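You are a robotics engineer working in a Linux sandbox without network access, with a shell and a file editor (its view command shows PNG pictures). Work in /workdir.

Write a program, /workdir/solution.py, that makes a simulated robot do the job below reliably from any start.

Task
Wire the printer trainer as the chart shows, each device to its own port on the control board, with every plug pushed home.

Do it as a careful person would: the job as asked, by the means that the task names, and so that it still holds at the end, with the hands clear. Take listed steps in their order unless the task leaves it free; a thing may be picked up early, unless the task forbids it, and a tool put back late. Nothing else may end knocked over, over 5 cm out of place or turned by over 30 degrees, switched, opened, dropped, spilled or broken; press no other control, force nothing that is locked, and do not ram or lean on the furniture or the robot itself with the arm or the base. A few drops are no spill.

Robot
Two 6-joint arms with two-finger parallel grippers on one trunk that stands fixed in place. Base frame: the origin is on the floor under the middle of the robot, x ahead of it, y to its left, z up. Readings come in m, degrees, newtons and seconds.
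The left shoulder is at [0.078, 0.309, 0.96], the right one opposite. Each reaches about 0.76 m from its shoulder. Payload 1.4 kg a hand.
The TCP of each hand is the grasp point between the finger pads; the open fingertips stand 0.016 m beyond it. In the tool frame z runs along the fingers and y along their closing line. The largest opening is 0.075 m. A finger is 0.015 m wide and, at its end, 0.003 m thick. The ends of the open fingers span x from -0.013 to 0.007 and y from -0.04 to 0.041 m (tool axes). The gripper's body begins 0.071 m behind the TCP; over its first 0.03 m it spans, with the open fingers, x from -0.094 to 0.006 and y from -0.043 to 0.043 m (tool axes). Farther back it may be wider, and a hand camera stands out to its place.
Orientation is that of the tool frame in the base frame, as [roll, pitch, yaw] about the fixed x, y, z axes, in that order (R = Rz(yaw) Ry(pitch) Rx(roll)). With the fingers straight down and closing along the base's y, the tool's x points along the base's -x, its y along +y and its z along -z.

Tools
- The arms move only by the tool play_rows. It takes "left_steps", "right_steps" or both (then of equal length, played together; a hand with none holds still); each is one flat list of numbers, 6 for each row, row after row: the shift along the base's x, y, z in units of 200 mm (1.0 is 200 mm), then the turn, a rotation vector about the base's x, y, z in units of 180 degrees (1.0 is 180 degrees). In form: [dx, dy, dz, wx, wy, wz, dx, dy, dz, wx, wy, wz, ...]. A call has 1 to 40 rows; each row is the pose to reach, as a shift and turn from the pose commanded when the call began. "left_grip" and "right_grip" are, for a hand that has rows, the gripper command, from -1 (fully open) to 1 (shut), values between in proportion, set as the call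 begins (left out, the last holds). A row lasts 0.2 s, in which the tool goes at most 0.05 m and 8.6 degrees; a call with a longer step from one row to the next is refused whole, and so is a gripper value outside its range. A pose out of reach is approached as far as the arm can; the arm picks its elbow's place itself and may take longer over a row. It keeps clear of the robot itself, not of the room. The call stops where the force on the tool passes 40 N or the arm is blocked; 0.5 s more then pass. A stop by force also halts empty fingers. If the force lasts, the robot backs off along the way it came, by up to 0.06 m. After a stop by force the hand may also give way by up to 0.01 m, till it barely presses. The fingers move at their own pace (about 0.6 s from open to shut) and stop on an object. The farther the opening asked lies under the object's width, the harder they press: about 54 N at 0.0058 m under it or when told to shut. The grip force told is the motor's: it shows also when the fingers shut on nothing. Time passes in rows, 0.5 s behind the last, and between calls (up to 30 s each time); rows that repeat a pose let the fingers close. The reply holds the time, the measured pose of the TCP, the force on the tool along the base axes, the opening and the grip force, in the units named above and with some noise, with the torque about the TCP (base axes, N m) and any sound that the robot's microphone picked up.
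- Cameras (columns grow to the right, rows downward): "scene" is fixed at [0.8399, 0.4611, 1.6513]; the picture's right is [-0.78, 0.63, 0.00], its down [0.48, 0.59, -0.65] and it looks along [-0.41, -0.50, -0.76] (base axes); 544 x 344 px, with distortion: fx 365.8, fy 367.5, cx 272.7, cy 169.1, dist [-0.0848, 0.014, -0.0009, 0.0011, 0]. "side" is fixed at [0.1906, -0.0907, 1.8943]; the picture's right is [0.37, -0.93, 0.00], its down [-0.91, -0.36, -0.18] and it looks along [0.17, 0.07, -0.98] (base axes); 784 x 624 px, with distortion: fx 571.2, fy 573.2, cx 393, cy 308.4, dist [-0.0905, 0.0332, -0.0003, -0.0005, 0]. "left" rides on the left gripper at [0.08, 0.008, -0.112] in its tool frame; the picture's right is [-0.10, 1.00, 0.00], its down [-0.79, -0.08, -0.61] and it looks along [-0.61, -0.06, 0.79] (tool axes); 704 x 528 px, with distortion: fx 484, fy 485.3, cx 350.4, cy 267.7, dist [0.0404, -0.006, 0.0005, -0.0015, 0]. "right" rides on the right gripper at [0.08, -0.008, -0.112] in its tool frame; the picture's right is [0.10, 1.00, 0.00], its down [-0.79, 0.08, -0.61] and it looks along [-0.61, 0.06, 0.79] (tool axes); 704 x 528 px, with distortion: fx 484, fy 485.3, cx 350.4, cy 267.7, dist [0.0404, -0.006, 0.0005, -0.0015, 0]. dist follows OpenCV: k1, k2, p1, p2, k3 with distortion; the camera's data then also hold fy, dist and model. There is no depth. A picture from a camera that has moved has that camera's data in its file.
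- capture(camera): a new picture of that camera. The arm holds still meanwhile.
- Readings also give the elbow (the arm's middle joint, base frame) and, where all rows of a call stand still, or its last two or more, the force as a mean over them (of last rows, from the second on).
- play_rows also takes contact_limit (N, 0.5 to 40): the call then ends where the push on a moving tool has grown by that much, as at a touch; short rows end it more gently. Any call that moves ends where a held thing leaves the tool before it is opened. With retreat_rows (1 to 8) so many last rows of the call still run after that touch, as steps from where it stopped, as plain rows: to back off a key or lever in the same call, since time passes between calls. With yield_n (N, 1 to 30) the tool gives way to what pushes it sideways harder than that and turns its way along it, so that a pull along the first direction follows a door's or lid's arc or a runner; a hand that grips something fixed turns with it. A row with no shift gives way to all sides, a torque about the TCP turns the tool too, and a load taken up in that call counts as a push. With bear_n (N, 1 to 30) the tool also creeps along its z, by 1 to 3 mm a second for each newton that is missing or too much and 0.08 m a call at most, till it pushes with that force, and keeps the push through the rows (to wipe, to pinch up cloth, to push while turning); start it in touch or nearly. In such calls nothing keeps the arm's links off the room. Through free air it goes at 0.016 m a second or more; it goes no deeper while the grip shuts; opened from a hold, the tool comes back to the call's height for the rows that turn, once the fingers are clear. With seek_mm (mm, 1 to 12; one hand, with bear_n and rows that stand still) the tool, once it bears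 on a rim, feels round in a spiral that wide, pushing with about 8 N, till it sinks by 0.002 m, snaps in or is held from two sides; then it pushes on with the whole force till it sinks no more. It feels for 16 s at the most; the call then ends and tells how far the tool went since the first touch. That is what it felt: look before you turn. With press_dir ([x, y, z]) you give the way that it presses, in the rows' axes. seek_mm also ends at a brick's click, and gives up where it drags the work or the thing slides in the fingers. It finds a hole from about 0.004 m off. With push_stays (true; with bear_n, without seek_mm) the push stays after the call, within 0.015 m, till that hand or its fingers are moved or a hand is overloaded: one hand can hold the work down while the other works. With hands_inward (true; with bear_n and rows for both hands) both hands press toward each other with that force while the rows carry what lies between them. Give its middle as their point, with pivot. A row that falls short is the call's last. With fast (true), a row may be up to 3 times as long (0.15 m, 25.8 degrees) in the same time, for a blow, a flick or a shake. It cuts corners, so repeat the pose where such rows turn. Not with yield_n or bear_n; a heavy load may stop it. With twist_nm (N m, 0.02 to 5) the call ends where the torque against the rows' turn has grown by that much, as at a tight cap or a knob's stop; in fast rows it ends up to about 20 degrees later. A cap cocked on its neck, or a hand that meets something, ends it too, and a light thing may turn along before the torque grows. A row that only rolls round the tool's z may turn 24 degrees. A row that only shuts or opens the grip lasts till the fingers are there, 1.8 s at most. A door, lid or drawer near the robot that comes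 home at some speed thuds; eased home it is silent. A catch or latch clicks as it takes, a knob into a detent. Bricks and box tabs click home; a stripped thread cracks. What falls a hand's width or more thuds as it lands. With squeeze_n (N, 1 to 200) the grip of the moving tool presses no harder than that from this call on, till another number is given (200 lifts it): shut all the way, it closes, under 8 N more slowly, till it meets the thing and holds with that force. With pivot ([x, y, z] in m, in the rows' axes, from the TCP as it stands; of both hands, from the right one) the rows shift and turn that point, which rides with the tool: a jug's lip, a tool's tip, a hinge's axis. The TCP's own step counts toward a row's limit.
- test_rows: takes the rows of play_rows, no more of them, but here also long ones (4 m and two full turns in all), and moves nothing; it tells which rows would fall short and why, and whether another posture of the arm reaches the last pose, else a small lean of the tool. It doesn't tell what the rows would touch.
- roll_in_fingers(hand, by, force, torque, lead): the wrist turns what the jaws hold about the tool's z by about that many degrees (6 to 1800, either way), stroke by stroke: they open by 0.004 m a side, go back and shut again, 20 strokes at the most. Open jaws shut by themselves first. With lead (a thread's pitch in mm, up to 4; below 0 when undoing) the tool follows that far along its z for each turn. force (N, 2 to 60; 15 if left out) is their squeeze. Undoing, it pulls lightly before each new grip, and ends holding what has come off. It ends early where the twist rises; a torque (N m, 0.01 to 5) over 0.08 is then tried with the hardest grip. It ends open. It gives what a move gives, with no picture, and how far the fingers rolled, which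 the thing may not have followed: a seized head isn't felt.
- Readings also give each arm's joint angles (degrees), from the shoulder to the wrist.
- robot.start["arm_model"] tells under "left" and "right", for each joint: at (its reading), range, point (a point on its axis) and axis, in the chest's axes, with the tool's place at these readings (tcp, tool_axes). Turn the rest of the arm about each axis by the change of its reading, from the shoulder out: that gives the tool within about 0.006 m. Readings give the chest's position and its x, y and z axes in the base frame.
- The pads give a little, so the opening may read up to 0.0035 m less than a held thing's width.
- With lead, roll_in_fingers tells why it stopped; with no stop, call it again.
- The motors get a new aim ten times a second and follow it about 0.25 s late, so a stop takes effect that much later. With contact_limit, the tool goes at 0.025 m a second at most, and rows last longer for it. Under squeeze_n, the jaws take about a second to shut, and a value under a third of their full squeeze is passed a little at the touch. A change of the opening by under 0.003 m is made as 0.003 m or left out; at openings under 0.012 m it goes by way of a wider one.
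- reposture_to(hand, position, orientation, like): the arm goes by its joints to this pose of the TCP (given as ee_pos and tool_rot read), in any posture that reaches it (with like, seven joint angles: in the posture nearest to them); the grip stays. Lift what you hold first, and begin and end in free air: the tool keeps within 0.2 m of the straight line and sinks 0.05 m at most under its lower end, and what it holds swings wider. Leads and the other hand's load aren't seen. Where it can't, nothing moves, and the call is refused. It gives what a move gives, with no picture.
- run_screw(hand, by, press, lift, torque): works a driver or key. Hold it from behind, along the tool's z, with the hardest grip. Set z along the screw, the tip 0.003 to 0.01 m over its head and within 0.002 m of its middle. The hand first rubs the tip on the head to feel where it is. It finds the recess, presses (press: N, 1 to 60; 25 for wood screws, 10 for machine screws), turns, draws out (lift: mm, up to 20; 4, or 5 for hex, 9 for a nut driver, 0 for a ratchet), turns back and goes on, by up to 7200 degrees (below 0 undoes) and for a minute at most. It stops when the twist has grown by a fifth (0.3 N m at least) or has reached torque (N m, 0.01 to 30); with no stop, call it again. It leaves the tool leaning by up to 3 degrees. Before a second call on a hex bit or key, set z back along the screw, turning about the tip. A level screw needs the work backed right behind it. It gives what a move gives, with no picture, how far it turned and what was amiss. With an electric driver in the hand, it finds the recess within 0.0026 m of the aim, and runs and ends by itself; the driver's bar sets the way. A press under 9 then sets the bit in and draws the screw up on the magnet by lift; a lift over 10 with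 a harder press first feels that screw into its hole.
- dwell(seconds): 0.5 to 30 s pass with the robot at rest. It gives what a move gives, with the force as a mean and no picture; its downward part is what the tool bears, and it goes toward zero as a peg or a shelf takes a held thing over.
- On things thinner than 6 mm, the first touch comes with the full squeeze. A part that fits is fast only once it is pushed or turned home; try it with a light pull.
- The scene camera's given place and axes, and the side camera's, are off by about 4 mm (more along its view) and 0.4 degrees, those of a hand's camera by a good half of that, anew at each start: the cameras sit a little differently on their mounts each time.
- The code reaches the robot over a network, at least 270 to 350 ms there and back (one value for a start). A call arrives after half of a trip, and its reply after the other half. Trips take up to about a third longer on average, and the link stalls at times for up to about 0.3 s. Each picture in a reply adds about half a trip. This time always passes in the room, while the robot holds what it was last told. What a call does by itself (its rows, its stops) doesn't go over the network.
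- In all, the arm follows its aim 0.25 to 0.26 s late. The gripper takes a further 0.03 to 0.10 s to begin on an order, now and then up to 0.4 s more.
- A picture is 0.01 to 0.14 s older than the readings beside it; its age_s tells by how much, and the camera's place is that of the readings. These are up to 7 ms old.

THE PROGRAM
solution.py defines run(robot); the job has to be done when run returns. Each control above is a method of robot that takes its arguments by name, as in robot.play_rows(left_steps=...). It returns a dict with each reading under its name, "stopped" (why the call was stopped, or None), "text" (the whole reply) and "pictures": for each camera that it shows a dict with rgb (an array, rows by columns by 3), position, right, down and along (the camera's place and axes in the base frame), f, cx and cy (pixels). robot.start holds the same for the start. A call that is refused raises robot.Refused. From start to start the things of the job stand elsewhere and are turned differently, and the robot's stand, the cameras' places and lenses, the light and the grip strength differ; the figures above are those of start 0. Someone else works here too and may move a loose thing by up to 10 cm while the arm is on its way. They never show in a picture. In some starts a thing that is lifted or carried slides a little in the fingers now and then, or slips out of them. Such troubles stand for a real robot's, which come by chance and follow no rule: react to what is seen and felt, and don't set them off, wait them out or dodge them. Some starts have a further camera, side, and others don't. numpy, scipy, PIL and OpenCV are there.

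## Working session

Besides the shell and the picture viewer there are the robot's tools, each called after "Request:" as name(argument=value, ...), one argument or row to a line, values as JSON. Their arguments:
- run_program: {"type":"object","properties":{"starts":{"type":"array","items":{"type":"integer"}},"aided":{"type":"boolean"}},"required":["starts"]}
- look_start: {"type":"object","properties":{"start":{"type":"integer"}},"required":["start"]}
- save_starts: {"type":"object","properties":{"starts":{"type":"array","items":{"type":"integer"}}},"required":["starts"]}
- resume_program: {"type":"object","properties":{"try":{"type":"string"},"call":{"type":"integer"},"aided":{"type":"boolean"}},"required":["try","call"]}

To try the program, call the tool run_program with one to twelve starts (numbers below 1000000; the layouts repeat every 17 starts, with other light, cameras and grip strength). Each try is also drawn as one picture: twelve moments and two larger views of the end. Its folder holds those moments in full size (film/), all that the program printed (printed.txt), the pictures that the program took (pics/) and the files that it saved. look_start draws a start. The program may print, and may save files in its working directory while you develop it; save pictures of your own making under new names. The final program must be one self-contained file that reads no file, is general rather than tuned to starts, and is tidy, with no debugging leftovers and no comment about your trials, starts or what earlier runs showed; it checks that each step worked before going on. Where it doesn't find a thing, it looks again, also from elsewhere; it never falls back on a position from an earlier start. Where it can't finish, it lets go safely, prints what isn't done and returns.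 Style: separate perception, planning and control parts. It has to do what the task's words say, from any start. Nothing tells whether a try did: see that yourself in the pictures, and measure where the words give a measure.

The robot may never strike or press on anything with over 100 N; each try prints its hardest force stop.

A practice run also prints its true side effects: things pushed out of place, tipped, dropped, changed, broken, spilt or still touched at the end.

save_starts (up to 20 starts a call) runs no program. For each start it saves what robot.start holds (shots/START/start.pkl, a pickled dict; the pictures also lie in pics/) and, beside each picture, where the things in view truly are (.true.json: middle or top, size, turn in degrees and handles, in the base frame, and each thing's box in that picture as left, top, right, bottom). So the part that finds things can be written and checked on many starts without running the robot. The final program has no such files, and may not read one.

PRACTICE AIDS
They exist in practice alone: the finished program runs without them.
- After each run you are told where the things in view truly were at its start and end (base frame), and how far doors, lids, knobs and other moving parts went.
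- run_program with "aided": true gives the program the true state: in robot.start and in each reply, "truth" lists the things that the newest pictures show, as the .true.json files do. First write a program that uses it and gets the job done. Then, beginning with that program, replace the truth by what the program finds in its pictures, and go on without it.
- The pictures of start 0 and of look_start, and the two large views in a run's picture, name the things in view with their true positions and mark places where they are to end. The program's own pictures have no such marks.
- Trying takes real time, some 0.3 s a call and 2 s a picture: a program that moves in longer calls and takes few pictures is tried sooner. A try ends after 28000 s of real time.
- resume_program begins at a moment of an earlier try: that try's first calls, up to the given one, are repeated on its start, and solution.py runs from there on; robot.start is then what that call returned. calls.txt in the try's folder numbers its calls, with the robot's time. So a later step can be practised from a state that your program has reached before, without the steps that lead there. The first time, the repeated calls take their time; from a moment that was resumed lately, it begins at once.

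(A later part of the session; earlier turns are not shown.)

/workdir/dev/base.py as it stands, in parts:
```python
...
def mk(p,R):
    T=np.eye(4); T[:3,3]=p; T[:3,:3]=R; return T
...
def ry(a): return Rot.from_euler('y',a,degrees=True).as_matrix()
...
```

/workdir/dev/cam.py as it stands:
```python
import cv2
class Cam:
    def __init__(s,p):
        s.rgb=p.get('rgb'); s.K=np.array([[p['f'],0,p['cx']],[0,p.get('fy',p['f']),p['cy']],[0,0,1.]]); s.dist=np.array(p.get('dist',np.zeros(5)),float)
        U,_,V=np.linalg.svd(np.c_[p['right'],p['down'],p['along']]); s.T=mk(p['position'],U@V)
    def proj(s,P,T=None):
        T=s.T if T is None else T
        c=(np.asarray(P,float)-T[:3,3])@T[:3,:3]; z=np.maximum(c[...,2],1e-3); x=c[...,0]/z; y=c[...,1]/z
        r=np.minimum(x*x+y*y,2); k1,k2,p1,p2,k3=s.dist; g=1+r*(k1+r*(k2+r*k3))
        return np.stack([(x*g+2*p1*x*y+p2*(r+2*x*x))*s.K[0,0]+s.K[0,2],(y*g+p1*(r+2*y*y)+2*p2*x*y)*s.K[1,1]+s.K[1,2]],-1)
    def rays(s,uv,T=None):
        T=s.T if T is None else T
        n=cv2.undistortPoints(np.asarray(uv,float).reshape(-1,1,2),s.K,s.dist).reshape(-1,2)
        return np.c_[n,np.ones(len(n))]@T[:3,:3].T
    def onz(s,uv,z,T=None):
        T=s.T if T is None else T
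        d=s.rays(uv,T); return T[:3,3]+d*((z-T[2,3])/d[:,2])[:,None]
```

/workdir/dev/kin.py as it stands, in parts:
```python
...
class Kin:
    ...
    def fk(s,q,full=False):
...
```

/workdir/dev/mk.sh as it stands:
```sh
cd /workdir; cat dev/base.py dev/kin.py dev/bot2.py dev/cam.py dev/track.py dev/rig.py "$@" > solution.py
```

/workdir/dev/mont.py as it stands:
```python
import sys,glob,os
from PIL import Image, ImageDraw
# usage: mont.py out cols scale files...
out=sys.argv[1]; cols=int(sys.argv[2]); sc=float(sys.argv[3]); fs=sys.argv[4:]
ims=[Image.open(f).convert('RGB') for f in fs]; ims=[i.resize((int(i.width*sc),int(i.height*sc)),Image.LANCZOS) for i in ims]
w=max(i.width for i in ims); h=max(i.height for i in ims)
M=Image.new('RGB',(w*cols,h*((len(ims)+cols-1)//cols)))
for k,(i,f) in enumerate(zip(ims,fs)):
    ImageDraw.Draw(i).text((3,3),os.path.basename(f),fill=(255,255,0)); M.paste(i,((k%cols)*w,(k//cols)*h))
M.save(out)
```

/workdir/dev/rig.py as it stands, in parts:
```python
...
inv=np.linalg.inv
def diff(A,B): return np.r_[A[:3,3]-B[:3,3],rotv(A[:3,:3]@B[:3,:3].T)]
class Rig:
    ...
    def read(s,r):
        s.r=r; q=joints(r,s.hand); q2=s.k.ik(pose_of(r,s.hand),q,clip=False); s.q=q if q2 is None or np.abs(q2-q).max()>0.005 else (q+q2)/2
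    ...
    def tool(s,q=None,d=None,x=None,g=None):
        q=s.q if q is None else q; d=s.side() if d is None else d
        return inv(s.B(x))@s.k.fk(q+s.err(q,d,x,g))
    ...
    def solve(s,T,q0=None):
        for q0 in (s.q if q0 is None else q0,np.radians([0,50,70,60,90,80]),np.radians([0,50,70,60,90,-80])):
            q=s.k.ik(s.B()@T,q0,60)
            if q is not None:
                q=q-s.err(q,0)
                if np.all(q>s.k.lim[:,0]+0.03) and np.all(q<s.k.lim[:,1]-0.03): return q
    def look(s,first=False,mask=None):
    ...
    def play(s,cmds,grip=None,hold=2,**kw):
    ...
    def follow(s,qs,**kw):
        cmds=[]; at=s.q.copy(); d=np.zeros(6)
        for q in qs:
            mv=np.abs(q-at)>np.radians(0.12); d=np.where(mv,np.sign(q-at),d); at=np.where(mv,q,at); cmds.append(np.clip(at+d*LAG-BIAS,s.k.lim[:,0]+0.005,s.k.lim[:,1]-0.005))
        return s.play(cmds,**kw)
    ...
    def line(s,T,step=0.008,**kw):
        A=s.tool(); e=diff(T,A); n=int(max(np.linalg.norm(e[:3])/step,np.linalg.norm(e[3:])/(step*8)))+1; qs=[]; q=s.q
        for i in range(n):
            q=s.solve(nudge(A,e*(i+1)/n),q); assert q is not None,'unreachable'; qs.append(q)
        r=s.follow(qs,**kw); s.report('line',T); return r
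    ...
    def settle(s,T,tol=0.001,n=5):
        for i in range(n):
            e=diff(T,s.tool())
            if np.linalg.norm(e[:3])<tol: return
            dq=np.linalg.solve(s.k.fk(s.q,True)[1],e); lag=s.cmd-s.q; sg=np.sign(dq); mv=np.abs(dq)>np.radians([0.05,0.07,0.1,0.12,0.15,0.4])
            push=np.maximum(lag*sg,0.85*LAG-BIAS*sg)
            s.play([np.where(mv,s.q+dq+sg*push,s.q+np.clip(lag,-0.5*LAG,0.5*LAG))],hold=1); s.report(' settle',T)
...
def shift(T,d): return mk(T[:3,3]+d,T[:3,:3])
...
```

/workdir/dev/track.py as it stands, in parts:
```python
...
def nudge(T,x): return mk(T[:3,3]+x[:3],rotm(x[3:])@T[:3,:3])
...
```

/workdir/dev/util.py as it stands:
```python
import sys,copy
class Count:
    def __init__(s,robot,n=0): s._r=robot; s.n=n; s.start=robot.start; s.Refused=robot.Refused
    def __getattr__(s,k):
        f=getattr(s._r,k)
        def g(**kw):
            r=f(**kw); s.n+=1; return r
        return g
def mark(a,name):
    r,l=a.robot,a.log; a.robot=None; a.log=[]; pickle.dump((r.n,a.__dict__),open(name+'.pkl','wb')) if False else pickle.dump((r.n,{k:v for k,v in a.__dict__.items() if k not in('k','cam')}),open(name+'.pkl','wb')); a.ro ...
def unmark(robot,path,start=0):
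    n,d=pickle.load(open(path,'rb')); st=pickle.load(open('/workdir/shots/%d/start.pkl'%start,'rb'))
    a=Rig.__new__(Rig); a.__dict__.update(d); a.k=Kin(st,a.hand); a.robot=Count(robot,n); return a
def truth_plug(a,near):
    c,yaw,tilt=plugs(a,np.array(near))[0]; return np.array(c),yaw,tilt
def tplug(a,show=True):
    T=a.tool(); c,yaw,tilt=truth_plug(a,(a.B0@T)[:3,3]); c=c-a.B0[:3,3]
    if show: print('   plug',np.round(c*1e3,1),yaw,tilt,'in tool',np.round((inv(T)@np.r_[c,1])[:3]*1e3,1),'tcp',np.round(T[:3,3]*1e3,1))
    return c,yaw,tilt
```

View /tmp/m.png

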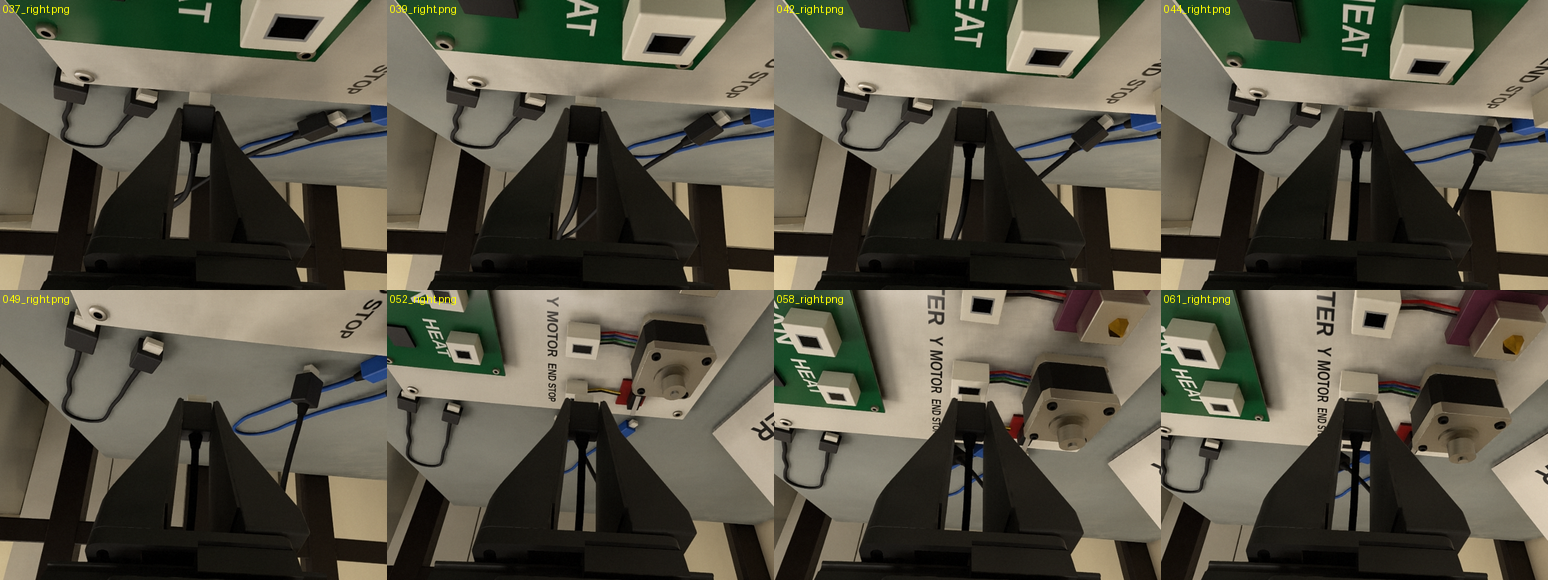

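```bash
cd /workdir; cat > dev/e8.py <<'E'
KP=np.array([80,80,80,10,10,10.])
def run(robot):
    sys.stdout=open('out.txt','w',buffering=1); a=unmark(robot,'/workdir/runs/010_start0/over.pkl')
    def st():
        print('  F',a.r.get('right_mean force'),a.r['right_torque'],'lag',np.round(np.degrees(a.cmd-a.q),1),'rot',np.round(np.degrees(diff(a.tool(),T0)[3:]),1))
    try:
        T0=a.tool(); c,yaw,tilt=tplug(a)
        T=shift(T0,np.array([0.023,-0.110,0.044])-c); a.line(T,step=0.002); a.look(); tplug(a); st()
        for F in (4,8,12,16,20,25,30):
            q=a.solve(shift(T,[0,0,-0.006])); J=a.k.fk(q,True)[1]; r=0.025*a.tool()[:3,2]
            J=J[:3]+np.cross(J[3:].T,r).T
            a.play([q+J.T@np.array([0,0,-F])/KP],hold=3); print(F); a.look(); tplug(a); st()
        mark(a,'pushed')
        a.play([a.q],hold=2); st(); a.look(); tplug(a)
        for F in (3,6,10):
            a.play([q+J.T@np.array([0,0,F])/KP],hold=3); print(-F); a.look(); tplug(a); st()
    finally:
        pickle.dump(a.log,open('log.pkl','wb'))
E
sh dev/mk.sh dev/util.py dev/e8.py
```

```text
(no output)
```

Request:
resume_program(
  try="010_start0",
  call=44,
  aided=true,
)

```text
start 0: the program ran to its end; ended at 115 s after 24 calls; force stops 0; side effects: lead e a is still touched; lead e is still touched; picture: runs/011_start0/film.png
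truly, at the start (base frame, m): black lead middle [0.337, 0.077, 0.743]; black plug middle [0.322, -0.02, 0.746], turned -177.0 degrees; black plug middle [0.362, -0.018, 0.746], turned -177.0 degrees; black lead middle [0.347, -0.504, 0.743]; black plug middle [0.368, -0.407, 0.746], turned -23.0 degrees; black plug middle [0.405, -0.423, 0.746], turned -23.0 degrees; black lead middle [0.469, 0.168, 0.743]; black plug middle [0.435, 0.076, 0.746], turned 171.0 degrees; black plug middle [0.474, 0.069, 0.746], turned 171.0 degrees; black lead middle [0.491, -0.567, 0.744]; black plug middle [0.472, -0.47, 0.746], turned 0.0 degrees; black plug middle [0.512, -0.47, 0.746], turned 0.0 degrees; yellow lead middle [0.568, 0.162, 0.743]; yellow plug middle [0.515, 0.079, 0.746], turned 159.0 degrees; yellow plug middle [0.552, 0.065, 0.746], turned 159.0 degrees; blue lead middle [0.535, -0.504, 0.743]
truly, at the end (base frame, m): black lead middle [0.337, 0.077, 0.743]; black plug middle [0.322, -0.02, 0.746], turned -177.0 degrees; black plug middle [0.362, -0.018, 0.746], turned -177.0 degrees; black lead middle [0.347, -0.504, 0.743]; black plug middle [0.368, -0.407, 0.746], turned -23.0 degrees; black plug middle [0.405, -0.423, 0.746], turned -23.0 degrees; black lead middle [0.469, 0.168, 0.743]; black plug middle [0.435, 0.076, 0.746], turned 171.0 degrees; black plug middle [0.474, 0.069, 0.746], turned 171.0 degrees; black lead middle [0.561, -0.364, 0.843]; black plug middle [0.533, -0.3, 0.778], turned 1.0 degrees; black plug middle [0.527, -0.41, 0.754], turned -17.0 degrees; yellow lead middle [0.568, 0.162, 0.743]; yellow plug middle [0.515, 0.079, 0.746], turned 159.0 degrees; yellow plug middle [0.552, 0.065, 0.746], turned 159.0 degrees; blue lead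 middle [0.535, -0.504, 0.743]
```

```bash
cd /workdir; cat runs/011_start0/out.txt | grep -v look
```

```text
   plug [  24. -111.   50.] 1.0 1 in tool [-7.6 -0.9 16.4] tcp [ 25.  -98.1  62.6]
line t 87.8 err [-0.2 -0.8  1.8] [-0.  -0.1 -0.1] F [-1.5, -0.1, 3.0] gap 0.016 53.6 lag [-0.2  1.5  0.7 -0.6  0.1  0.6]
   plug [  24. -110.   45.] 0.0 0 in tool [-7.  -0.6 16.3] tcp [ 24.6 -97.7  57.8]
  F [0.23, 0.26, 2.96] [-0.02, 0.07, 0.02] lag [-0.1  1.4  0.8 -0.5  0.2  0.5] rot [ 0.1 -0.3 -0.2]
4
   plug [  24. -110.   45.] 0.0 0 in tool [-7.  -0.6 16.1] tcp [ 24.6 -97.7  57.6]
  F [0.37, 0.02, 4.88] [-0.04, 0.05, -0.02] lag [ 0.1  1.9  1.  -0.6 -0.3 -0.2] rot [ 0.1 -0.3 -0.3]
8
   plug [  23. -110.   44.] 0.0 0 in tool [-7.7 -0.5 15.8] tcp [ 23.6 -97.2  56. ]
  F [0.69, 0.22, 7.28] [-0.07, 0.11, 0.03] lag [ 0.   3.2  1.3 -0.4 -0.7 -0.2] rot [ 0.1 -0.2 -0.2]
12
   plug [  23. -110.   42.] 0.0 1 in tool [-7.  -0.  15.5] tcp [ 23.1 -97.9  54. ]
  F [-2.17, -0.01, 11.24] [-0.13, -0.03, -0.01] lag [ 0.1  4.3  1.9 -0.3 -1.1 -0.2] rot [ 0.2 -0.  -0.4]
16
   plug [  23. -110.   41.] 0.0 1 in tool [-7.5 -0.2 15.1] tcp [ 23.3 -97.6  52.5]
  F [-1.21, -0.13, 14.06] [-0.2, 0.09, 0.0] lag [ 0.1  5.4  2.6 -0.2 -1.5 -0.2] rot [ 0.2  0.  -0.3]
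   >> None {'heard': 'snap'}
20
   plug [  23. -110.   38.] 0.0 0 in tool [-8.4  0.1 14.2] tcp [ 23.  -97.1  48.3]
  F [-1.18, 0.19, 18.25] [-0.23, -0.07, 0.03] lag [ 0.   6.2  3.2  0.1 -2.  -0.3] rot [ 0.2  0.2 -0.3]
25
   plug [  23. -110.   38.] 0.0 0 in tool [-8.3  0.5 13.4] tcp [ 22.7 -97.5  47.6]
  F [-1.83, 0.01, 22.53] [-0.24, -0.11, 0.0] lag [ 0.1  7.7  4.1  0.1 -2.6 -0.3] rot [ 0.1  0.3 -0.3]
30
   plug [  23. -110.   38.] 1.0 0 in tool [-9.2  2.7 10. ] tcp [ 20.5 -97.8  44.2]
  F [-0.54, 0.14, 27.42] [-0.32, -0.11, -0.02] lag [ 0.1  9.1  4.6  0.1 -3.2 -0.2] rot [ 0.1  0.8 -0.3]
MARK pushed 60
  F [-0.09, 0.32, 5.28] [-0.04, -0.12, -0.03] lag [-0.1  0.8  0.4 -0.2 -0.3  0. ] rot [-0.2 -0.  -0. ]
   plug [  23. -110.   38.] 1.0 0 in tool [-7.2 -0.9 17.3] tcp [ 23.9 -97.1  51.5]
-3
   plug [  23. -110.   38.] 1.0 0 in tool [-6.   0.1 15.3] tcp [ 23.1 -99.   50.1]
  F [-0.23, 0.49, -0.88] [0.0, -0.1, -0.04] lag [ 0.1 -0.9 -0.5 -0.1  0.3 -0.1] rot [ 0.   0.2 -0.4]
-6
   plug [  23. -110.   38.] 1.0 0 in tool [-7.5 -0.3 16.1] tcp [ 23.4 -97.3  50.3]
  F [-0.17, 0.53, -4.65] [0.06, -0.08, -0.05] lag [ 0.  -1.8 -1.  -0.1  0.6 -0.2] rot [ 0.   0.1 -0.2]
-10
   plug [  23. -110.   38.] 1.0 0 in tool [-6.3 -0.2 16.4] tcp [ 23.3 -98.3  51.1]
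  F [-2.51, -0.04, -7.97] [0.06, -0.08, 0.0] lag [ 0.1 -3.  -1.7 -0.2  1.1 -0.1] rot [ 0.1  0.1 -0.3]
```

```bash
cd /workdir; cat > dev/crop.py <<'E'
import sys,cv2,numpy as np
out,cols,sc,x0,y0,x1,y1,gam=sys.argv[1],int(sys.argv[2]),float(sys.argv[3]),*map(int,sys.argv[4:8]),float(sys.argv[8])
ims=[]
for f in sys.argv[9:]:
    im=cv2.imread(f)[y0:y1,x0:x1]; im=(255*(im/255.)**gam).astype(np.uint8); im=cv2.resize(im,None,fx=sc,fy=sc,interpolation=cv2.INTER_CUBIC); cv2.putText(im,f.split('/')[-1][:-4],(2,12),0,0.4,(0,255,255),1); ims.append(im)
while len(ims)%cols: ims.append(ims[0]*0)
cv2.imwrite(out,np.vstack([np.hstack(ims[i:i+cols]) for i in range(0,len(ims),cols)]))
E
python3 dev/crop.py /tmp/m.png 5 2.4 300 140 420 310 0.6 runs/008_start0/pics/035_right.png runs/010_start0/pics/0{37,39,42,44,49,52,58}_right.png $(ls runs/011_start0/pics/*right.png | sed -n '2p;7p'); python3 dev/mont.py /tmp/n.png 6 0.33 $(for i in $(seq 0 16); do ls shots/$i/pics/*side.png; done)
```

```text
(no output)
```

View /tmp/m.png

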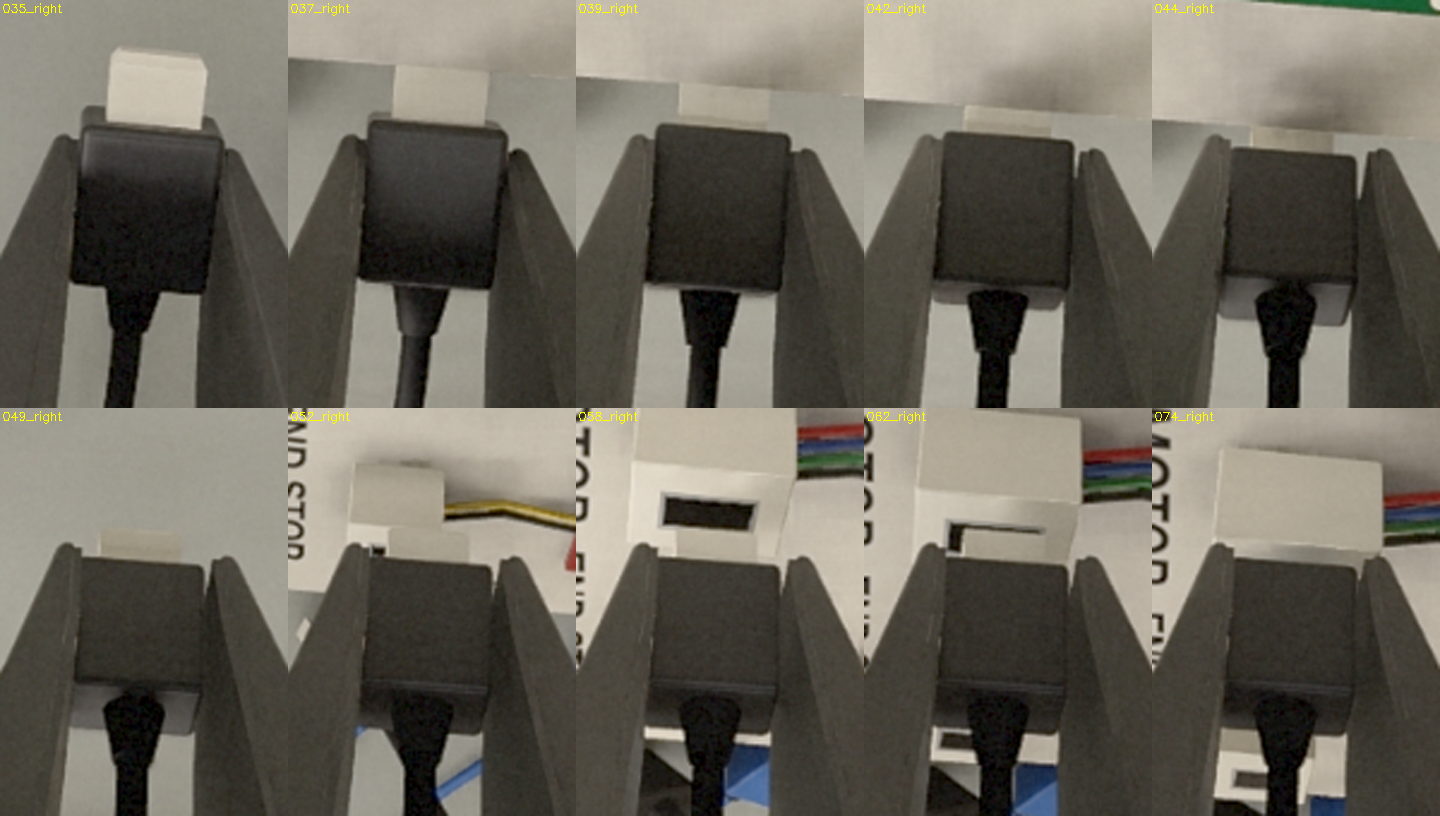

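View /tmp/n.png

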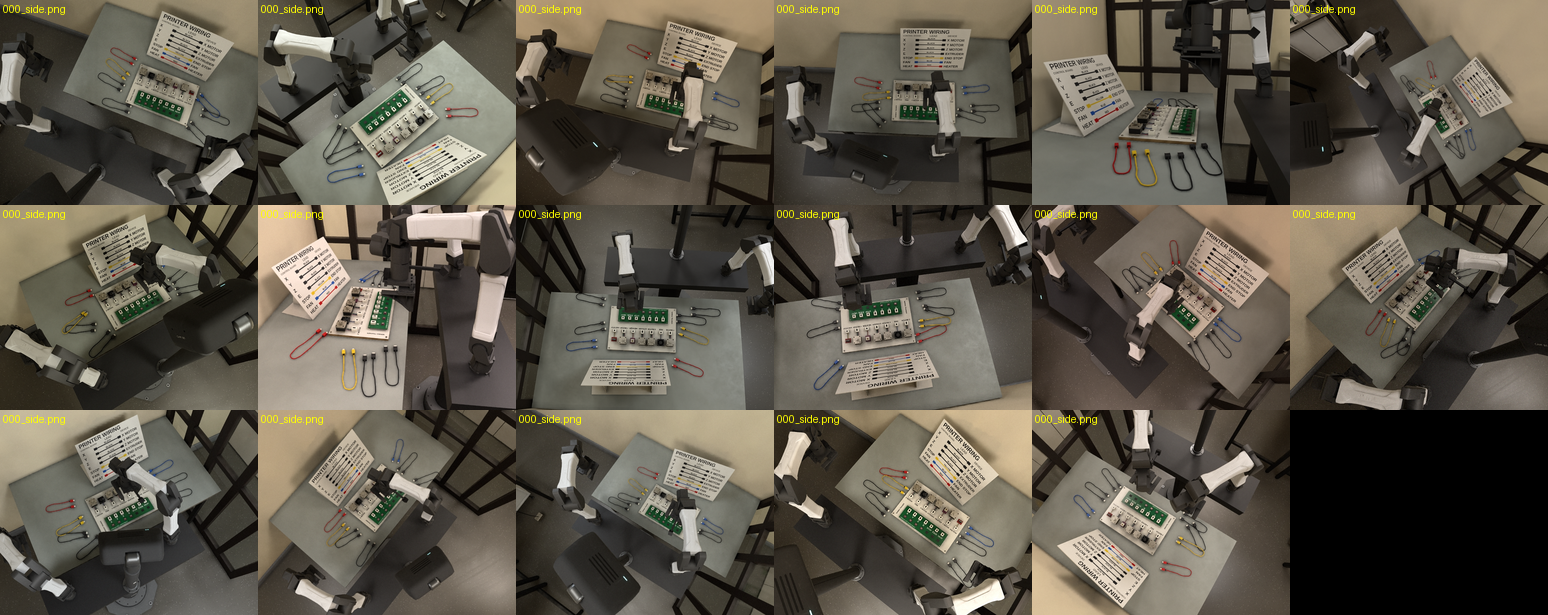

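```bash
cd /workdir; cat >> dev/util.py <<'E'
KP=np.array([80,80,80,10,10,10.])
def Jp(a,q,pt):
    T,J,_=a.k.fk(q,True); return J[:3]+np.cross(J[3:].T,T[:3,:3]@pt).T
E
cat > dev/e9.py <<'E'
def run(robot):
    sys.stdout=open('out.txt','w',buffering=1); a=unmark(robot,'/workdir/runs/011_start0/pushed.pkl')
    a.report=lambda *x:None
    a.play([a.q],hold=2); qh=a.q.copy()
    H=mk([-0.0068,-0.0003,0.016],ry(21))@mk([0,0,0.0175],np.eye(3)); pt=H[:3,3]
    for F in (6,-6,0): a.play([qh+Jp(a,qh,pt).T@np.array([0,0,F])/KP],hold=2)
    N0=a.tool()@H; print('seated',np.round(N0[:3,3]*1e3,1))
    def rel():
        e=diff(a.tool()@H,N0); return np.round(e[:3]*1e3,1),np.round(np.degrees(e[3:]),1)
    def pull():
        q=a.q.copy()
        for F in (8,14,20,26,32):
            r=a.play([q+Jp(a,q,pt).T@np.array([0,0,F])/KP],hold=2)
            if rel()[0][2]>7: print('  out at',F); return True
        return False
    if not pull(): print('stuck'); return
    for ex,ey,rx_,ry_,rz_ in [(0,0,0,0,0),(1,0,0,0,0),(2,0,0,0,0),(3,0,0,0,0),(0,1,0,0,0),(0,2,0,0,0),(0,-2,0,0,0),(0,3,0,0,0),(0,0,4,0,0),(0,0,-4,0,0),(0,0,8,0,0),(0,0,-8,0,0),(0,0,0,4,0),(0,0,0,0,4),(0,0,0,0,8),(0,0,13,0,0)]:
        N=nudge(N0,np.r_[ex/1e3,ey/1e3,0,np.radians([rx_,ry_,rz_])]); print('TRIAL',ex,ey,rx_,ry_,rz_)
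        a.line(shift(N,[0,0,0.025])@inv(H)); T=shift(N,[0,0,0.0125])@inv(H); a.line(T,step=0.004); a.settle(T,0.0007,4); print('  hover',*rel())
        q=a.solve(shift(a.tool(),[0,0,-0.006])); a.follow([(q+a.q)/2,q]); print('  touch',*rel()); 
        base=a.cmd.copy()
        for F in (3,7):
            a.play([base+Jp(a,q,pt).T@np.array([0,0,-F])/KP],hold=1); print('  F',F,*rel())
        if rel()[0][2]<7:
            q=a.q.copy()
            for F in (16,22,28):
                r=a.play([q+Jp(a,q,pt).T@np.array([0,0,-F])/KP],hold=2); print('  F',F,*rel())
                if r.get('heard'): break
            a.play([a.q],hold=1)
            if not pull(): print('stuck'); return
    a.look(); tplug(a)
E
sh dev/mk.sh dev/util.py dev/e9.py
```

```text
(no output)
```

Request:
resume_program(
  try="011_start0",
  call=60,
  aided=true,
)

```text
start 0: the program ran to its end; ended at 438 s after 177 calls; force stops 2, the hardest at 40 N; side effects: lead e a is still touched; picture: runs/012_start0/film.png
truly, at the start (base frame, m): black lead middle [0.337, 0.077, 0.743]; black plug middle [0.322, -0.02, 0.746], turned -177.0 degrees; black plug middle [0.362, -0.018, 0.746], turned -177.0 degrees; black lead middle [0.347, -0.504, 0.743]; black plug middle [0.368, -0.407, 0.746], turned -23.0 degrees; black plug middle [0.405, -0.423, 0.746], turned -23.0 degrees; black lead middle [0.469, 0.168, 0.743]; black plug middle [0.435, 0.076, 0.746], turned 171.0 degrees; black plug middle [0.474, 0.069, 0.746], turned 171.0 degrees; black lead middle [0.491, -0.567, 0.744]; black plug middle [0.472, -0.47, 0.746], turned 0.0 degrees; black plug middle [0.512, -0.47, 0.746], turned 0.0 degrees; yellow lead middle [0.568, 0.162, 0.743]; yellow plug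 middle [0.515, 0.079, 0.746], turned 159.0 degrees; yellow plug middle [0.552, 0.065, 0.746], turned 159.0 degrees; blue lead middle [0.535, -0.504, 0.743]
truly, at the end (base frame, m): black lead middle [0.337, 0.077, 0.743]; black plug middle [0.322, -0.02, 0.746], turned -177.0 degrees; black plug middle [0.362, -0.018, 0.746], turned -177.0 degrees; black lead middle [0.348, -0.504, 0.743]; black plug middle [0.369, -0.407, 0.746], turned -23.0 degrees; black lead middle [0.469, 0.168, 0.743]; black plug middle [0.435, 0.076, 0.746], turned 171.0 degrees; black plug middle [0.474, 0.069, 0.746], turned 171.0 degrees; black lead middle [0.36, -0.399, 0.772]; black plug middle [0.358, -0.343, 0.766], turned -6.0 degrees; black plug middle [0.294, -0.309, 0.748], turned -46.0 degrees; yellow lead middle [0.568, 0.162, 0.743]; yellow plug middle [0.515, 0.079, 0.746], turned 159.0 degrees; yellow plug middle [0.552, 0.065, 0.746], turned 159.0 degrees; blue lead middle [0.535, -0.504, 0.743]; blue plug middle [0.558, -0.407, 0.746], turned -25.0 degrees
```

```bash
cd /workdir; cat runs/012_start0/out.txt | grep -v look
```

```text
seated [  22.9 -109.7   21.4]
   >> None {'heard': 'pop'}
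  out at 20
TRIAL 0 0 0 0 0
  hover [-4.   0.4  9.3] [-0.   0.7  0. ]
  touch [-4.8  0.1  8.5] [-0.   0.8 -0. ]
  F 3 [-5.3 -0.3  7.6] [-0.2  0.9  0.1]
  F 7 [-5.3 -0.5  6.9] [-0.2  0.9  0. ]
  F 16 [-6.   1.2  6.2] [-0.1  1.1  0.2]
  F 22 [-6.5  0.9  4.9] [-0.1  1.2  0.1]
  F 28 [-8.8 -0.7  2.4] [-0.2  1.6 -0. ]
  out at 8
TRIAL 1 0 0 0 0
  hover [ 0.8  0.5 12.7] [ 0.1  0.  -0. ]
  touch [1.2 0.6 9.3] [ 0.1 -0.2 -0. ]
  F 3 [0.4 0.5 7.1] [-0.3 -0.   0.1]
  F 7 [0.  0.5 5.9] [-0.3  0.1  0.2]
   >> None {'heard': 'snap'}
  F 16 [-0.7  0.6 -1.4] [-0. -0.  0.]
   >> None {'heard': 'pop'}
  out at 20
TRIAL 2 0 0 0 0
  hover [ 1.4  0.5 13. ] [ 0.1  0.  -0. ]
  touch [-1.  -0.3  8.7] [ 0.1  0.1 -0.1]
  F 3 [-0.7 -0.5  7. ] [ 0.1  0.  -0.1]
  F 7 [-0.6 -0.5  6. ] [ 0.   0.  -0.1]
   >> None {'heard': 'snap'}
  F 16 [-0.7 -0.  -1.3] [ 0.2 -0.2 -0.1]
   >> None {'heard': 'pop'}
  out at 20
TRIAL 3 0 0 0 0
  hover [1.2 1.  9.9] [0.  0.6 0. ]
  touch [0.8 0.1 7.8] [ 0.   0.4 -0.1]
  F 3 [0.1 0.1 6.6] [-0.1  0.5 -0. ]
  F 7 [-0.3  0.1  5.5] [-0.   0.6 -0.1]
  F 16 [-0.6  0.6  2.7] [ 0.1  0.6 -0. ]
   >> None {'heard': 'snap'}
  F 22 [-0.9 -0.7 -2.3] [ 0.1  0.7 -0.2]
   >> None {'heard': 'pop'}
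  out at 20
TRIAL 0 1 0 0 0
  hover [-1.5  0.8 10.5] [0.  0.4 0.1]
  touch [-1.6 -0.1  8.7] [ 0.   0.2 -0. ]
  F 3 [-1.9  0.1  7.4] [-0.   0.3 -0. ]
  F 7 [-1.4 -0.3  5.6] [-0.1  0.2 -0. ]
  F 16 [-0.6  1.9  2.9] [0.1 0.1 0.1]
   >> stopped in row 3 (right hand): the force on the tool passed its limit at 40 N (the readings are from after the stop); the commanded pose is now the measured one {'heard': 'snap', 'stops so far': '1, the hardest at 40 N', 'stopped in row 3 (right hand)': 'the force on the tool passed its limit at 40 N (the readings are from after the stop); the commanded pose is now the measured one'}
  F 22 [0.5 0.9 0.7] [-0.1  0.   0.1]
   >> None {'heard': 'pop', 'stops so far': '1, the hardest at 40 N'}
   >> None {'stops so far': '1, the hardest at 40 N'}
  out at 8
TRIAL 0 2 0 0 0
   >> None {'stops so far': '1, the hardest at 40 N'}
   >> None {'stops so far': '1, the hardest at 40 N'}
   >> None {'stops so far': '1, the hardest at 40 N'}
   >> None {'stops so far': '1, the hardest at 40 N'}
   >> None {'stops so far': '1, the hardest at 40 N'}
   >> None {'stops so far': '1, the hardest at 40 N'}
  hover [36.3  2.8 42. ] [-0.4 -6.3  0.1]
   >> None {'stops so far': '1, the hardest at 40 N'}
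  touch [77.9  0.8 84.7] [ -1.4 -14.6   0.1]
   >> None {'stops so far': '1, the hardest at 40 N'}
  F 3 [73.8  0.8 79.4] [ -1.5 -13.7   0.1]
   >> None {'stops so far': '1, the hardest at 40 N'}
  F 7 [67.1  0.2 71.2] [ -1.6 -12.3   0.1]
TRIAL 0 -2 0 0 0
   >> None {'stops so far': '1, the hardest at 40 N'}
   >> None {'stops so far': '1, the hardest at 40 N'}
   >> None {'stops so far': '1, the hardest at 40 N'}
   >> None {'stops so far': '1, the hardest at 40 N'}
   >> None {'stops so far': '1, the hardest at 40 N'}
   >> None {'stops so far': '1, the hardest at 40 N'}
  hover [46.7 -9.  50.3] [-1.6 -8.3 -0.3]
   >> None {'stops so far': '1, the hardest at 40 N'}
  touch [ 89.8 -10.3  98.9] [ -2.6 -17.1  -0.5]
   >> None {'stops so far': '1, the hardest at 40 N'}
  F 3 [ 85.9 -10.5  93.2] [ -2.7 -16.3  -0.3]
   >> None {'stops so far': '1, the hardest at 40 N'}
  F 7 [ 78.9 -11.5  83.5] [ -2.8 -14.7  -0.2]
TRIAL 0 3 0 0 0
   >> None {'stops so far': '1, the hardest at 40 N'}
   >> None {'stops so far': '1, the hardest at 40 N'}
   >> None {'stops so far': '1, the hardest at 40 N'}
   >> None {'stops so far': '1, the hardest at 40 N'}
   >> None {'stops so far': '1, the hardest at 40 N'}
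   >> None {'stops so far': '1, the hardest at 40 N'}
  hover [34.4  3.3 37.2] [-0.5 -5.6  0.1]
   >> None {'stops so far': '1, the hardest at 40 N'}
  touch [77.6  0.1 79.2] [ -1.6 -14.2  -0.1]
   >> None {'stops so far': '1, the hardest at 40 N'}
  F 3 [77.  -0.2 78. ] [ -1.7 -14.   -0.1]
   >> None {'stops so far': '1, the hardest at 40 N'}
  F 7 [65.  -0.9 65. ] [ -1.8 -11.5  -0.1]
TRIAL 0 0 4 0 0
   >> None {'stops so far': '1, the hardest at 40 N'}
   >> None {'stops so far': '1, the hardest at 40 N'}
   >> None {'stops so far': '1, the hardest at 40 N'}
   >> None {'stops so far': '1, the hardest at 40 N'}
   >> None {'stops so far': '1, the hardest at 40 N'}
   >> None {'stops so far': '1, the hardest at 40 N'}
  hover [42.8 -1.3 62.4] [ 3.6 -8.6 -0.3]
   >> None {'stops so far': '1, the hardest at 40 N'}
  touch [ 86.8  -4.5 110.8] [  2.5 -17.5  -0. ]
   >> None {'stops so far': '1, the hardest at 40 N'}
  F 3 [ 87.   -4.7 112.1] [  2.5 -17.7  -0.1]
   >> None {'stops so far': '1, the hardest at 40 N'}
  F 7 [ 78.5  -4.7 102.3] [  2.4 -15.8  -0.1]
TRIAL 0 0 -4 0 0
   >> None {'stops so far': '1, the hardest at 40 N'}
   >> None {'stops so far': '1, the hardest at 40 N'}
   >> None {'stops so far': '1, the hardest at 40 N'}
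   >> None {'stops so far': '1, the hardest at 40 N'}
   >> None {'stops so far': '1, the hardest at 40 N'}
   >> None {'stops so far': '1, the hardest at 40 N'}
  hover [-1.5 -9.3 25.4] [-6.3 -0.4  0.8]
   >> None {'stops so far': '1, the hardest at 40 N'}
  touch [ 32.8 -10.   50.4] [-7.3 -6.4  1.5]
   >> None {'stops so far': '1, the hardest at 40 N'}
  F 3 [35.6 -9.8 50.6] [-7.3 -7.1  1.4]
   >> None {'stops so far': '1, the hardest at 40 N'}
  F 7 [ 29.8 -10.   45.1] [-7.3 -6.   1.5]
TRIAL 0 0 8 0 0
   >> None {'stops so far': '1, the hardest at 40 N'}
   >> None {'stops so far': '1, the hardest at 40 N'}
   >> None {'stops so far': '1, the hardest at 40 N'}
   >> None {'stops so far': '1, the hardest at 40 N'}
   >> None {'stops so far': '1, the hardest at 40 N'}
   >> None {'stops so far': '1, the hardest at 40 N'}
  hover [33.3 -3.1 38.2] [ 7.3 -5.8 -0.7]
   >> None {'stops so far': '1, the hardest at 40 N'}
  touch [72.6 -6.6 76.1] [  6.2 -13.4  -0.5]
   >> None {'stops so far': '1, the hardest at 40 N'}
  F 3 [72.6 -7.2 75.8] [  5.8 -13.3  -0.4]
   >> None {'stops so far': '1, the hardest at 40 N'}
  F 7 [63.1 -7.2 65. ] [  5.7 -11.4  -0.7]
TRIAL 0 0 -8 0 0
   >> None {'stops so far': '1, the hardest at 40 N'}
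   >> None {'stops so far': '1, the hardest at 40 N'}
   >> None {'stops so far': '1, the hardest at 40 N'}
   >> None {'stops so far': '1, the hardest at 40 N'}
   >> None {'stops so far': '1, the hardest at 40 N'}
   >> None {'stops so far': '1, the hardest at 40 N'}
  hover [30.6 -3.9 36.2] [-10.   -5.    0.4]
   >> None {'stops so far': '1, the hardest at 40 N'}
  touch [76.3 -5.1 76.9] [-10.9 -13.7   1. ]
   >> None {'stops so far': '1, the hardest at 40 N'}
  F 3 [70.3 -5.5 69.7] [-11.  -12.4   1.2]
   >> None {'stops so far': '1, the hardest at 40 N'}
  F 7 [64.2 -6.1 62.5] [-11.  -11.2   1.2]
TRIAL 0 0 0 4 0
   >> None {'stops so far': '1, the hardest at 40 N'}
   >> None {'stops so far': '1, the hardest at 40 N'}
   >> None {'stops so far': '1, the hardest at 40 N'}
   >> None {'stops so far': '1, the hardest at 40 N'}
   >> None {'stops so far': '1, the hardest at 40 N'}
   >> None {'stops so far': '1, the hardest at 40 N'}
  hover [42.8  0.7 60.4] [-0.1 -4.4 -0.2]
   >> None {'stops so far': '1, the hardest at 40 N'}
  touch [ 99.1  -2.4 126.3] [ -0.9 -16.8  -0.5]
   >> None {'stops so far': '1, the hardest at 40 N'}
  F 3 [ 88.2  -2.9 110.3] [ -1.1 -13.8  -0.5]
   >> None {'stops so far': '1, the hardest at 40 N'}
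  F 7 [78.4 -2.  97.8] [ -1.2 -11.3  -0.3]
TRIAL 0 0 0 0 4
   >> None {'right hand out of reach, approached as far as the arm can': "row 3 (row 3: the arm can't take that pose from this posture; short by 0.031 m and 4.0 degrees)", 'stops so far': '1, the hardest at 40 N'}
   >> None {'stops so far': '1, the hardest at 40 N'}
   >> None {'stops so far': '1, the hardest at 40 N'}
   >> None {'stops so far': '1, the hardest at 40 N'}
   >> None {'stops so far': '1, the hardest at 40 N'}
   >> None {'stops so far': '1, the hardest at 40 N'}
  hover [85.3 -1.2 95.4] [ -1.5 -12.6   2.6]
   >> None {'right hand out of reach, approached as far as the arm can': "row 1 (row 1: the arm can't take that pose from this posture; short by 0.011 m and 1.0 degrees)", 'stops so far': '1, the hardest at 40 N'}
  touch [103.7  -0.5 106. ] [ -1.3 -14.6   2.4]
   >> None {'stops so far': '1, the hardest at 40 N'}
  F 3 [90.2 -1.5 90. ] [ -1.5 -11.    2.3]
   >> None {'stops so far': '1, the hardest at 40 N'}
  F 7 [71.  -2.1 59.4] [-1.6 -5.8  2.4]
TRIAL 0 0 0 0 8
   >> None {'right hand out of reach, approached as far as the arm can': "row 1 (row 1: the arm can't take that pose from this posture; short by 0.007 m and 0.0 degrees)", 'stops so far': '1, the hardest at 40 N'}
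   >> None {'right hand out of reach, approached as far as the arm can': "row 1 (row 1: the arm can't take that pose from this posture; short by 0.022 m and 2.0 degrees)", 'stops so far': '1, the hardest at 40 N'}
   >> None {'stops so far': '1, the hardest at 40 N'}
   >> None {'right hand out of reach, approached as far as the arm can': "row 1 (row 1: the arm can't take that pose from this posture; short by 0.03 m and 0.0 degrees)", 'stops so far': '1, the hardest at 40 N'}
   >> None {'right hand out of reach, approached as far as the arm can': "row 14 (row 14: the arm would meet the robot's body; short by 0.018 m and 0.0 degrees)", 'stops so far': '1, the hardest at 40 N'}
   >> stopped in row 12 (right hand): the force on the tool passed its limit at 40 N (the readings are from after the stop); the commanded pose is now the measured one {'right hand out of reach, approached as far as the arm can': "row 12 (row 12: the arm can't take that pose from this posture; short by 0.022 m and 0.0 degrees)", 'stops so far': '2, the hardest at 40 N', 'stopped in row 12 (right hand)': 'the force on the tool passed its limit at 40 N (the readings are from after the stop); the commanded pose is now the measured one'}
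  hover [-142.   -15.3    7.1] [-1.6 29.4  5.9]
   >> None {'right hand out of reach, approached as far as the arm can': 'row 3 (row 3: joint 4 at its end (1 is at the shoulder); short by 0.019 m and 7.0 degrees)', 'stops so far': '2, the hardest at 40 N'}
  touch [-170.3  -32.8   16.4] [-1.1 37.4  3.2]
   >> None {'stops so far': '2, the hardest at 40 N'}
  F 3 [-173.   -33.2   12.5] [-1.1 38.2  3.3]
   >> None {'stops so far': '2, the hardest at 40 N'}
  F 7 [-166.7  -33.2    0.9] [-1.1 36.6  3.2]
   >> None {'stops so far': '2, the hardest at 40 N'}
  F 16 [-162.6  -34.1   -2.1] [ 1.6 37.   0.9]
   >> None {'stops so far': '2, the hardest at 40 N'}
  F 22 [-160.8  -33.6   -4. ] [ 2.2 36.9  0.5]
   >> None {'stops so far': '2, the hardest at 40 N'}
  F 28 [-160.6  -33.2   -4.7] [ 2.4 36.9  0.4]
   >> None {'right hand out of reach, approached as far as the arm can': 'row 3 (row 3: joint 4 at its end (1 is at the shoulder); short by 0.006 m and 1.0 degrees)', 'stops so far': '2, the hardest at 40 N'}
   >> None {'right hand out of reach, approached as far as the arm can': 'row 1 (row 1: joint 4 at its end (1 is at the shoulder); short by 0.018 m and 4.0 degrees)', 'stops so far': '2, the hardest at 40 N'}
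   >> None {'right hand out of reach, approached as far as the arm can': 'row 1 (row 1: joint 4 at its end (1 is at the shoulder); short by 0.025 m and 4.0 degrees)', 'stops so far': '2, the hardest at 40 N'}
   >> None {'right hand out of reach, approached as far as the arm can': 'row 1 (row 1: joint 4 at its end (1 is at the shoulder); short by 0.026 m and 4.0 degrees)', 'stops so far': '2, the hardest at 40 N'}
   >> None {'right hand out of reach, approached as far as the arm can': 'row 1 (row 1: joint 4 at its end (1 is at the shoulder); short by 0.027 m and 5.0 degrees)', 'stops so far': '2, the hardest at 40 N'}
   >> None {'right hand out of reach, approached as far as the arm can': 'row 1 (row 1: joint 4 at its end (1 is at the shoulder); short by 0.029 m and 5.0 degrees)', 'stops so far': '2, the hardest at 40 N'}
stuck
```

```bash
cd /workdir; cat > /tmp/f.py <<'E'
import pickle,numpy as np,json,glob
for f in ('base','kin','bot2','cam','track','rig'): exec(open(f'/workdir/dev/{f}.py').read())
L=pickle.load(open('runs/008_start0/log.pkl','rb'))
def finger(g,sg):
    prof=[(16,3,-9),(0,5,-20),(-16,9,-32),(-40,18,-56),(-71,26,-94)]
    P=[]
    for z,t,x in prof: P+= [(6,sg*g/2,z),(6,sg*(g/2+t),z),(x,sg*g/2,z),(x,sg*(g/2+t*0.6),z)]
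    return np.array(P)/1e3
ims=[]
for e in (L[3],L[6],L[8]):
    c=Cam(e['pic']); T=e['mount']; im=(255*(c.rgb/255.)**0.5).astype(np.uint8)[...,::-1].copy()
    for sg in (-1,1):
        for u,v in c.proj(finger(e['gap']*1e3,sg),T): cv2.circle(im,(int(u),int(v)),2,(0,0,255),-1)
    ims.append(im)
    if e is L[8] or e is L[6]:
        g=c.rgb.mean(2)
        for v in range(200,480,25):
            row=np.flatnonzero(np.diff((g[v]<55).astype(int))); d=c.rays(np.c_[row,np.full(len(row),v)],T); P=T[:3,3]+d*((0.006-T[0,3])/d[:,0])[:,None]
            print(v,[(int(round(p[1]*1e3)),int(round(p[2]*1e3))) for p in P][:10])
cv2.imwrite('/tmp/m.png',np.hstack(ims))
E
python3 /tmp/f.py
```

```text
200 [(-84, -1), (-78, 0), (-20, 11), (-10, 12), (-10, 13), (16, 17), (24, 18), (25, 18), (25, 19), (33, 20)]
225 [(-80, -12), (-75, -11), (-22, -3), (54, 9), (100, 16), (102, 16)]
250 [(-76, -21), (-72, -21), (-25, -14), (-15, -13), (-14, -13), (44, -5), (83, 0), (87, 1)]
275 [(-74, -30), (-69, -30), (-29, -25), (-15, -23), (-10, -22), (35, -17), (70, -12), (76, -12), (76, -12), (78, -11)]
300 [(-71, -38), (-68, -37), (-33, -34), (-15, -32), (-7, -31), (30, -27), (59, -23), (66, -23)]
325 [(-66, -44), (-36, -41), (-15, -39), (-7, -39), (33, -34), (50, -33), (56, -32)]
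350 [(-65, -50), (-39, -48), (-15, -46), (-7, -46), (36, -41), (42, -41), (48, -40)]
375 [(-40, -54), (-15, -52), (-8, -52), (-3, -51), (1, -51), (41, -48)]
400 [(-40, -59), (-15, -58), (-9, -57), (-5, -57), (1, -57), (41, -53)]
425 [(-40, -64), (-15, -63), (-9, -62), (-6, -62), (0, -62), (42, -59)]
450 [(-40, -69), (41, -64)]
475 [(-40, -73), (35, -68)]
200 [(-68, 2), (-64, 3), (-12, 12), (-8, 13), (-8, 13), (9, 16), (22, 18), (46, 22), (82, 28), (88, 29)]
225 [(-66, -9), (-62, -9), (-14, -1), (13, 3), (20, 4), (38, 7), (68, 11), (75, 12)]
250 [(-64, -20), (-61, -19), (-17, -13), (15, -9), (20, -8), (30, -7), (57, -3), (63, -2)]
275 [(-62, -29), (-59, -28), (-21, -24), (-9, -22), (-5, -22), (-1, -21), (4, -21), (25, -18), (47, -15), (52, -15)]
300 [(-61, -37), (-58, -36), (-25, -33), (-9, -31), (-5, -31), (-2, -30), (3, -30), (22, -27), (39, -26), (44, -25)]
325 [(-59, -44), (-57, -43), (-28, -41), (-9, -39), (-6, -38), (-3, -38), (3, -38), (26, -35), (33, -34), (37, -34)]
350 [(-58, -50), (-55, -50), (-31, -48), (-10, -46), (-6, -45), (-4, -45), (3, -45), (31, -42)]
375 [(-57, -55), (-55, -55), (-33, -54), (-10, -52), (-8, -52), (-5, -52), (2, -51), (31, -48)]
400 [(-59, -61), (-33, -59), (-10, -57), (-8, -57), (-7, -57), (2, -57), (34, -54)]
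425 [(-33, -64), (-10, -63), (-8, -62), (-7, -62), (2, -62), (34, -59)]
450 [(-33, -68), (32, -64)]
475 [(-33, -72), (28, -69)]
```

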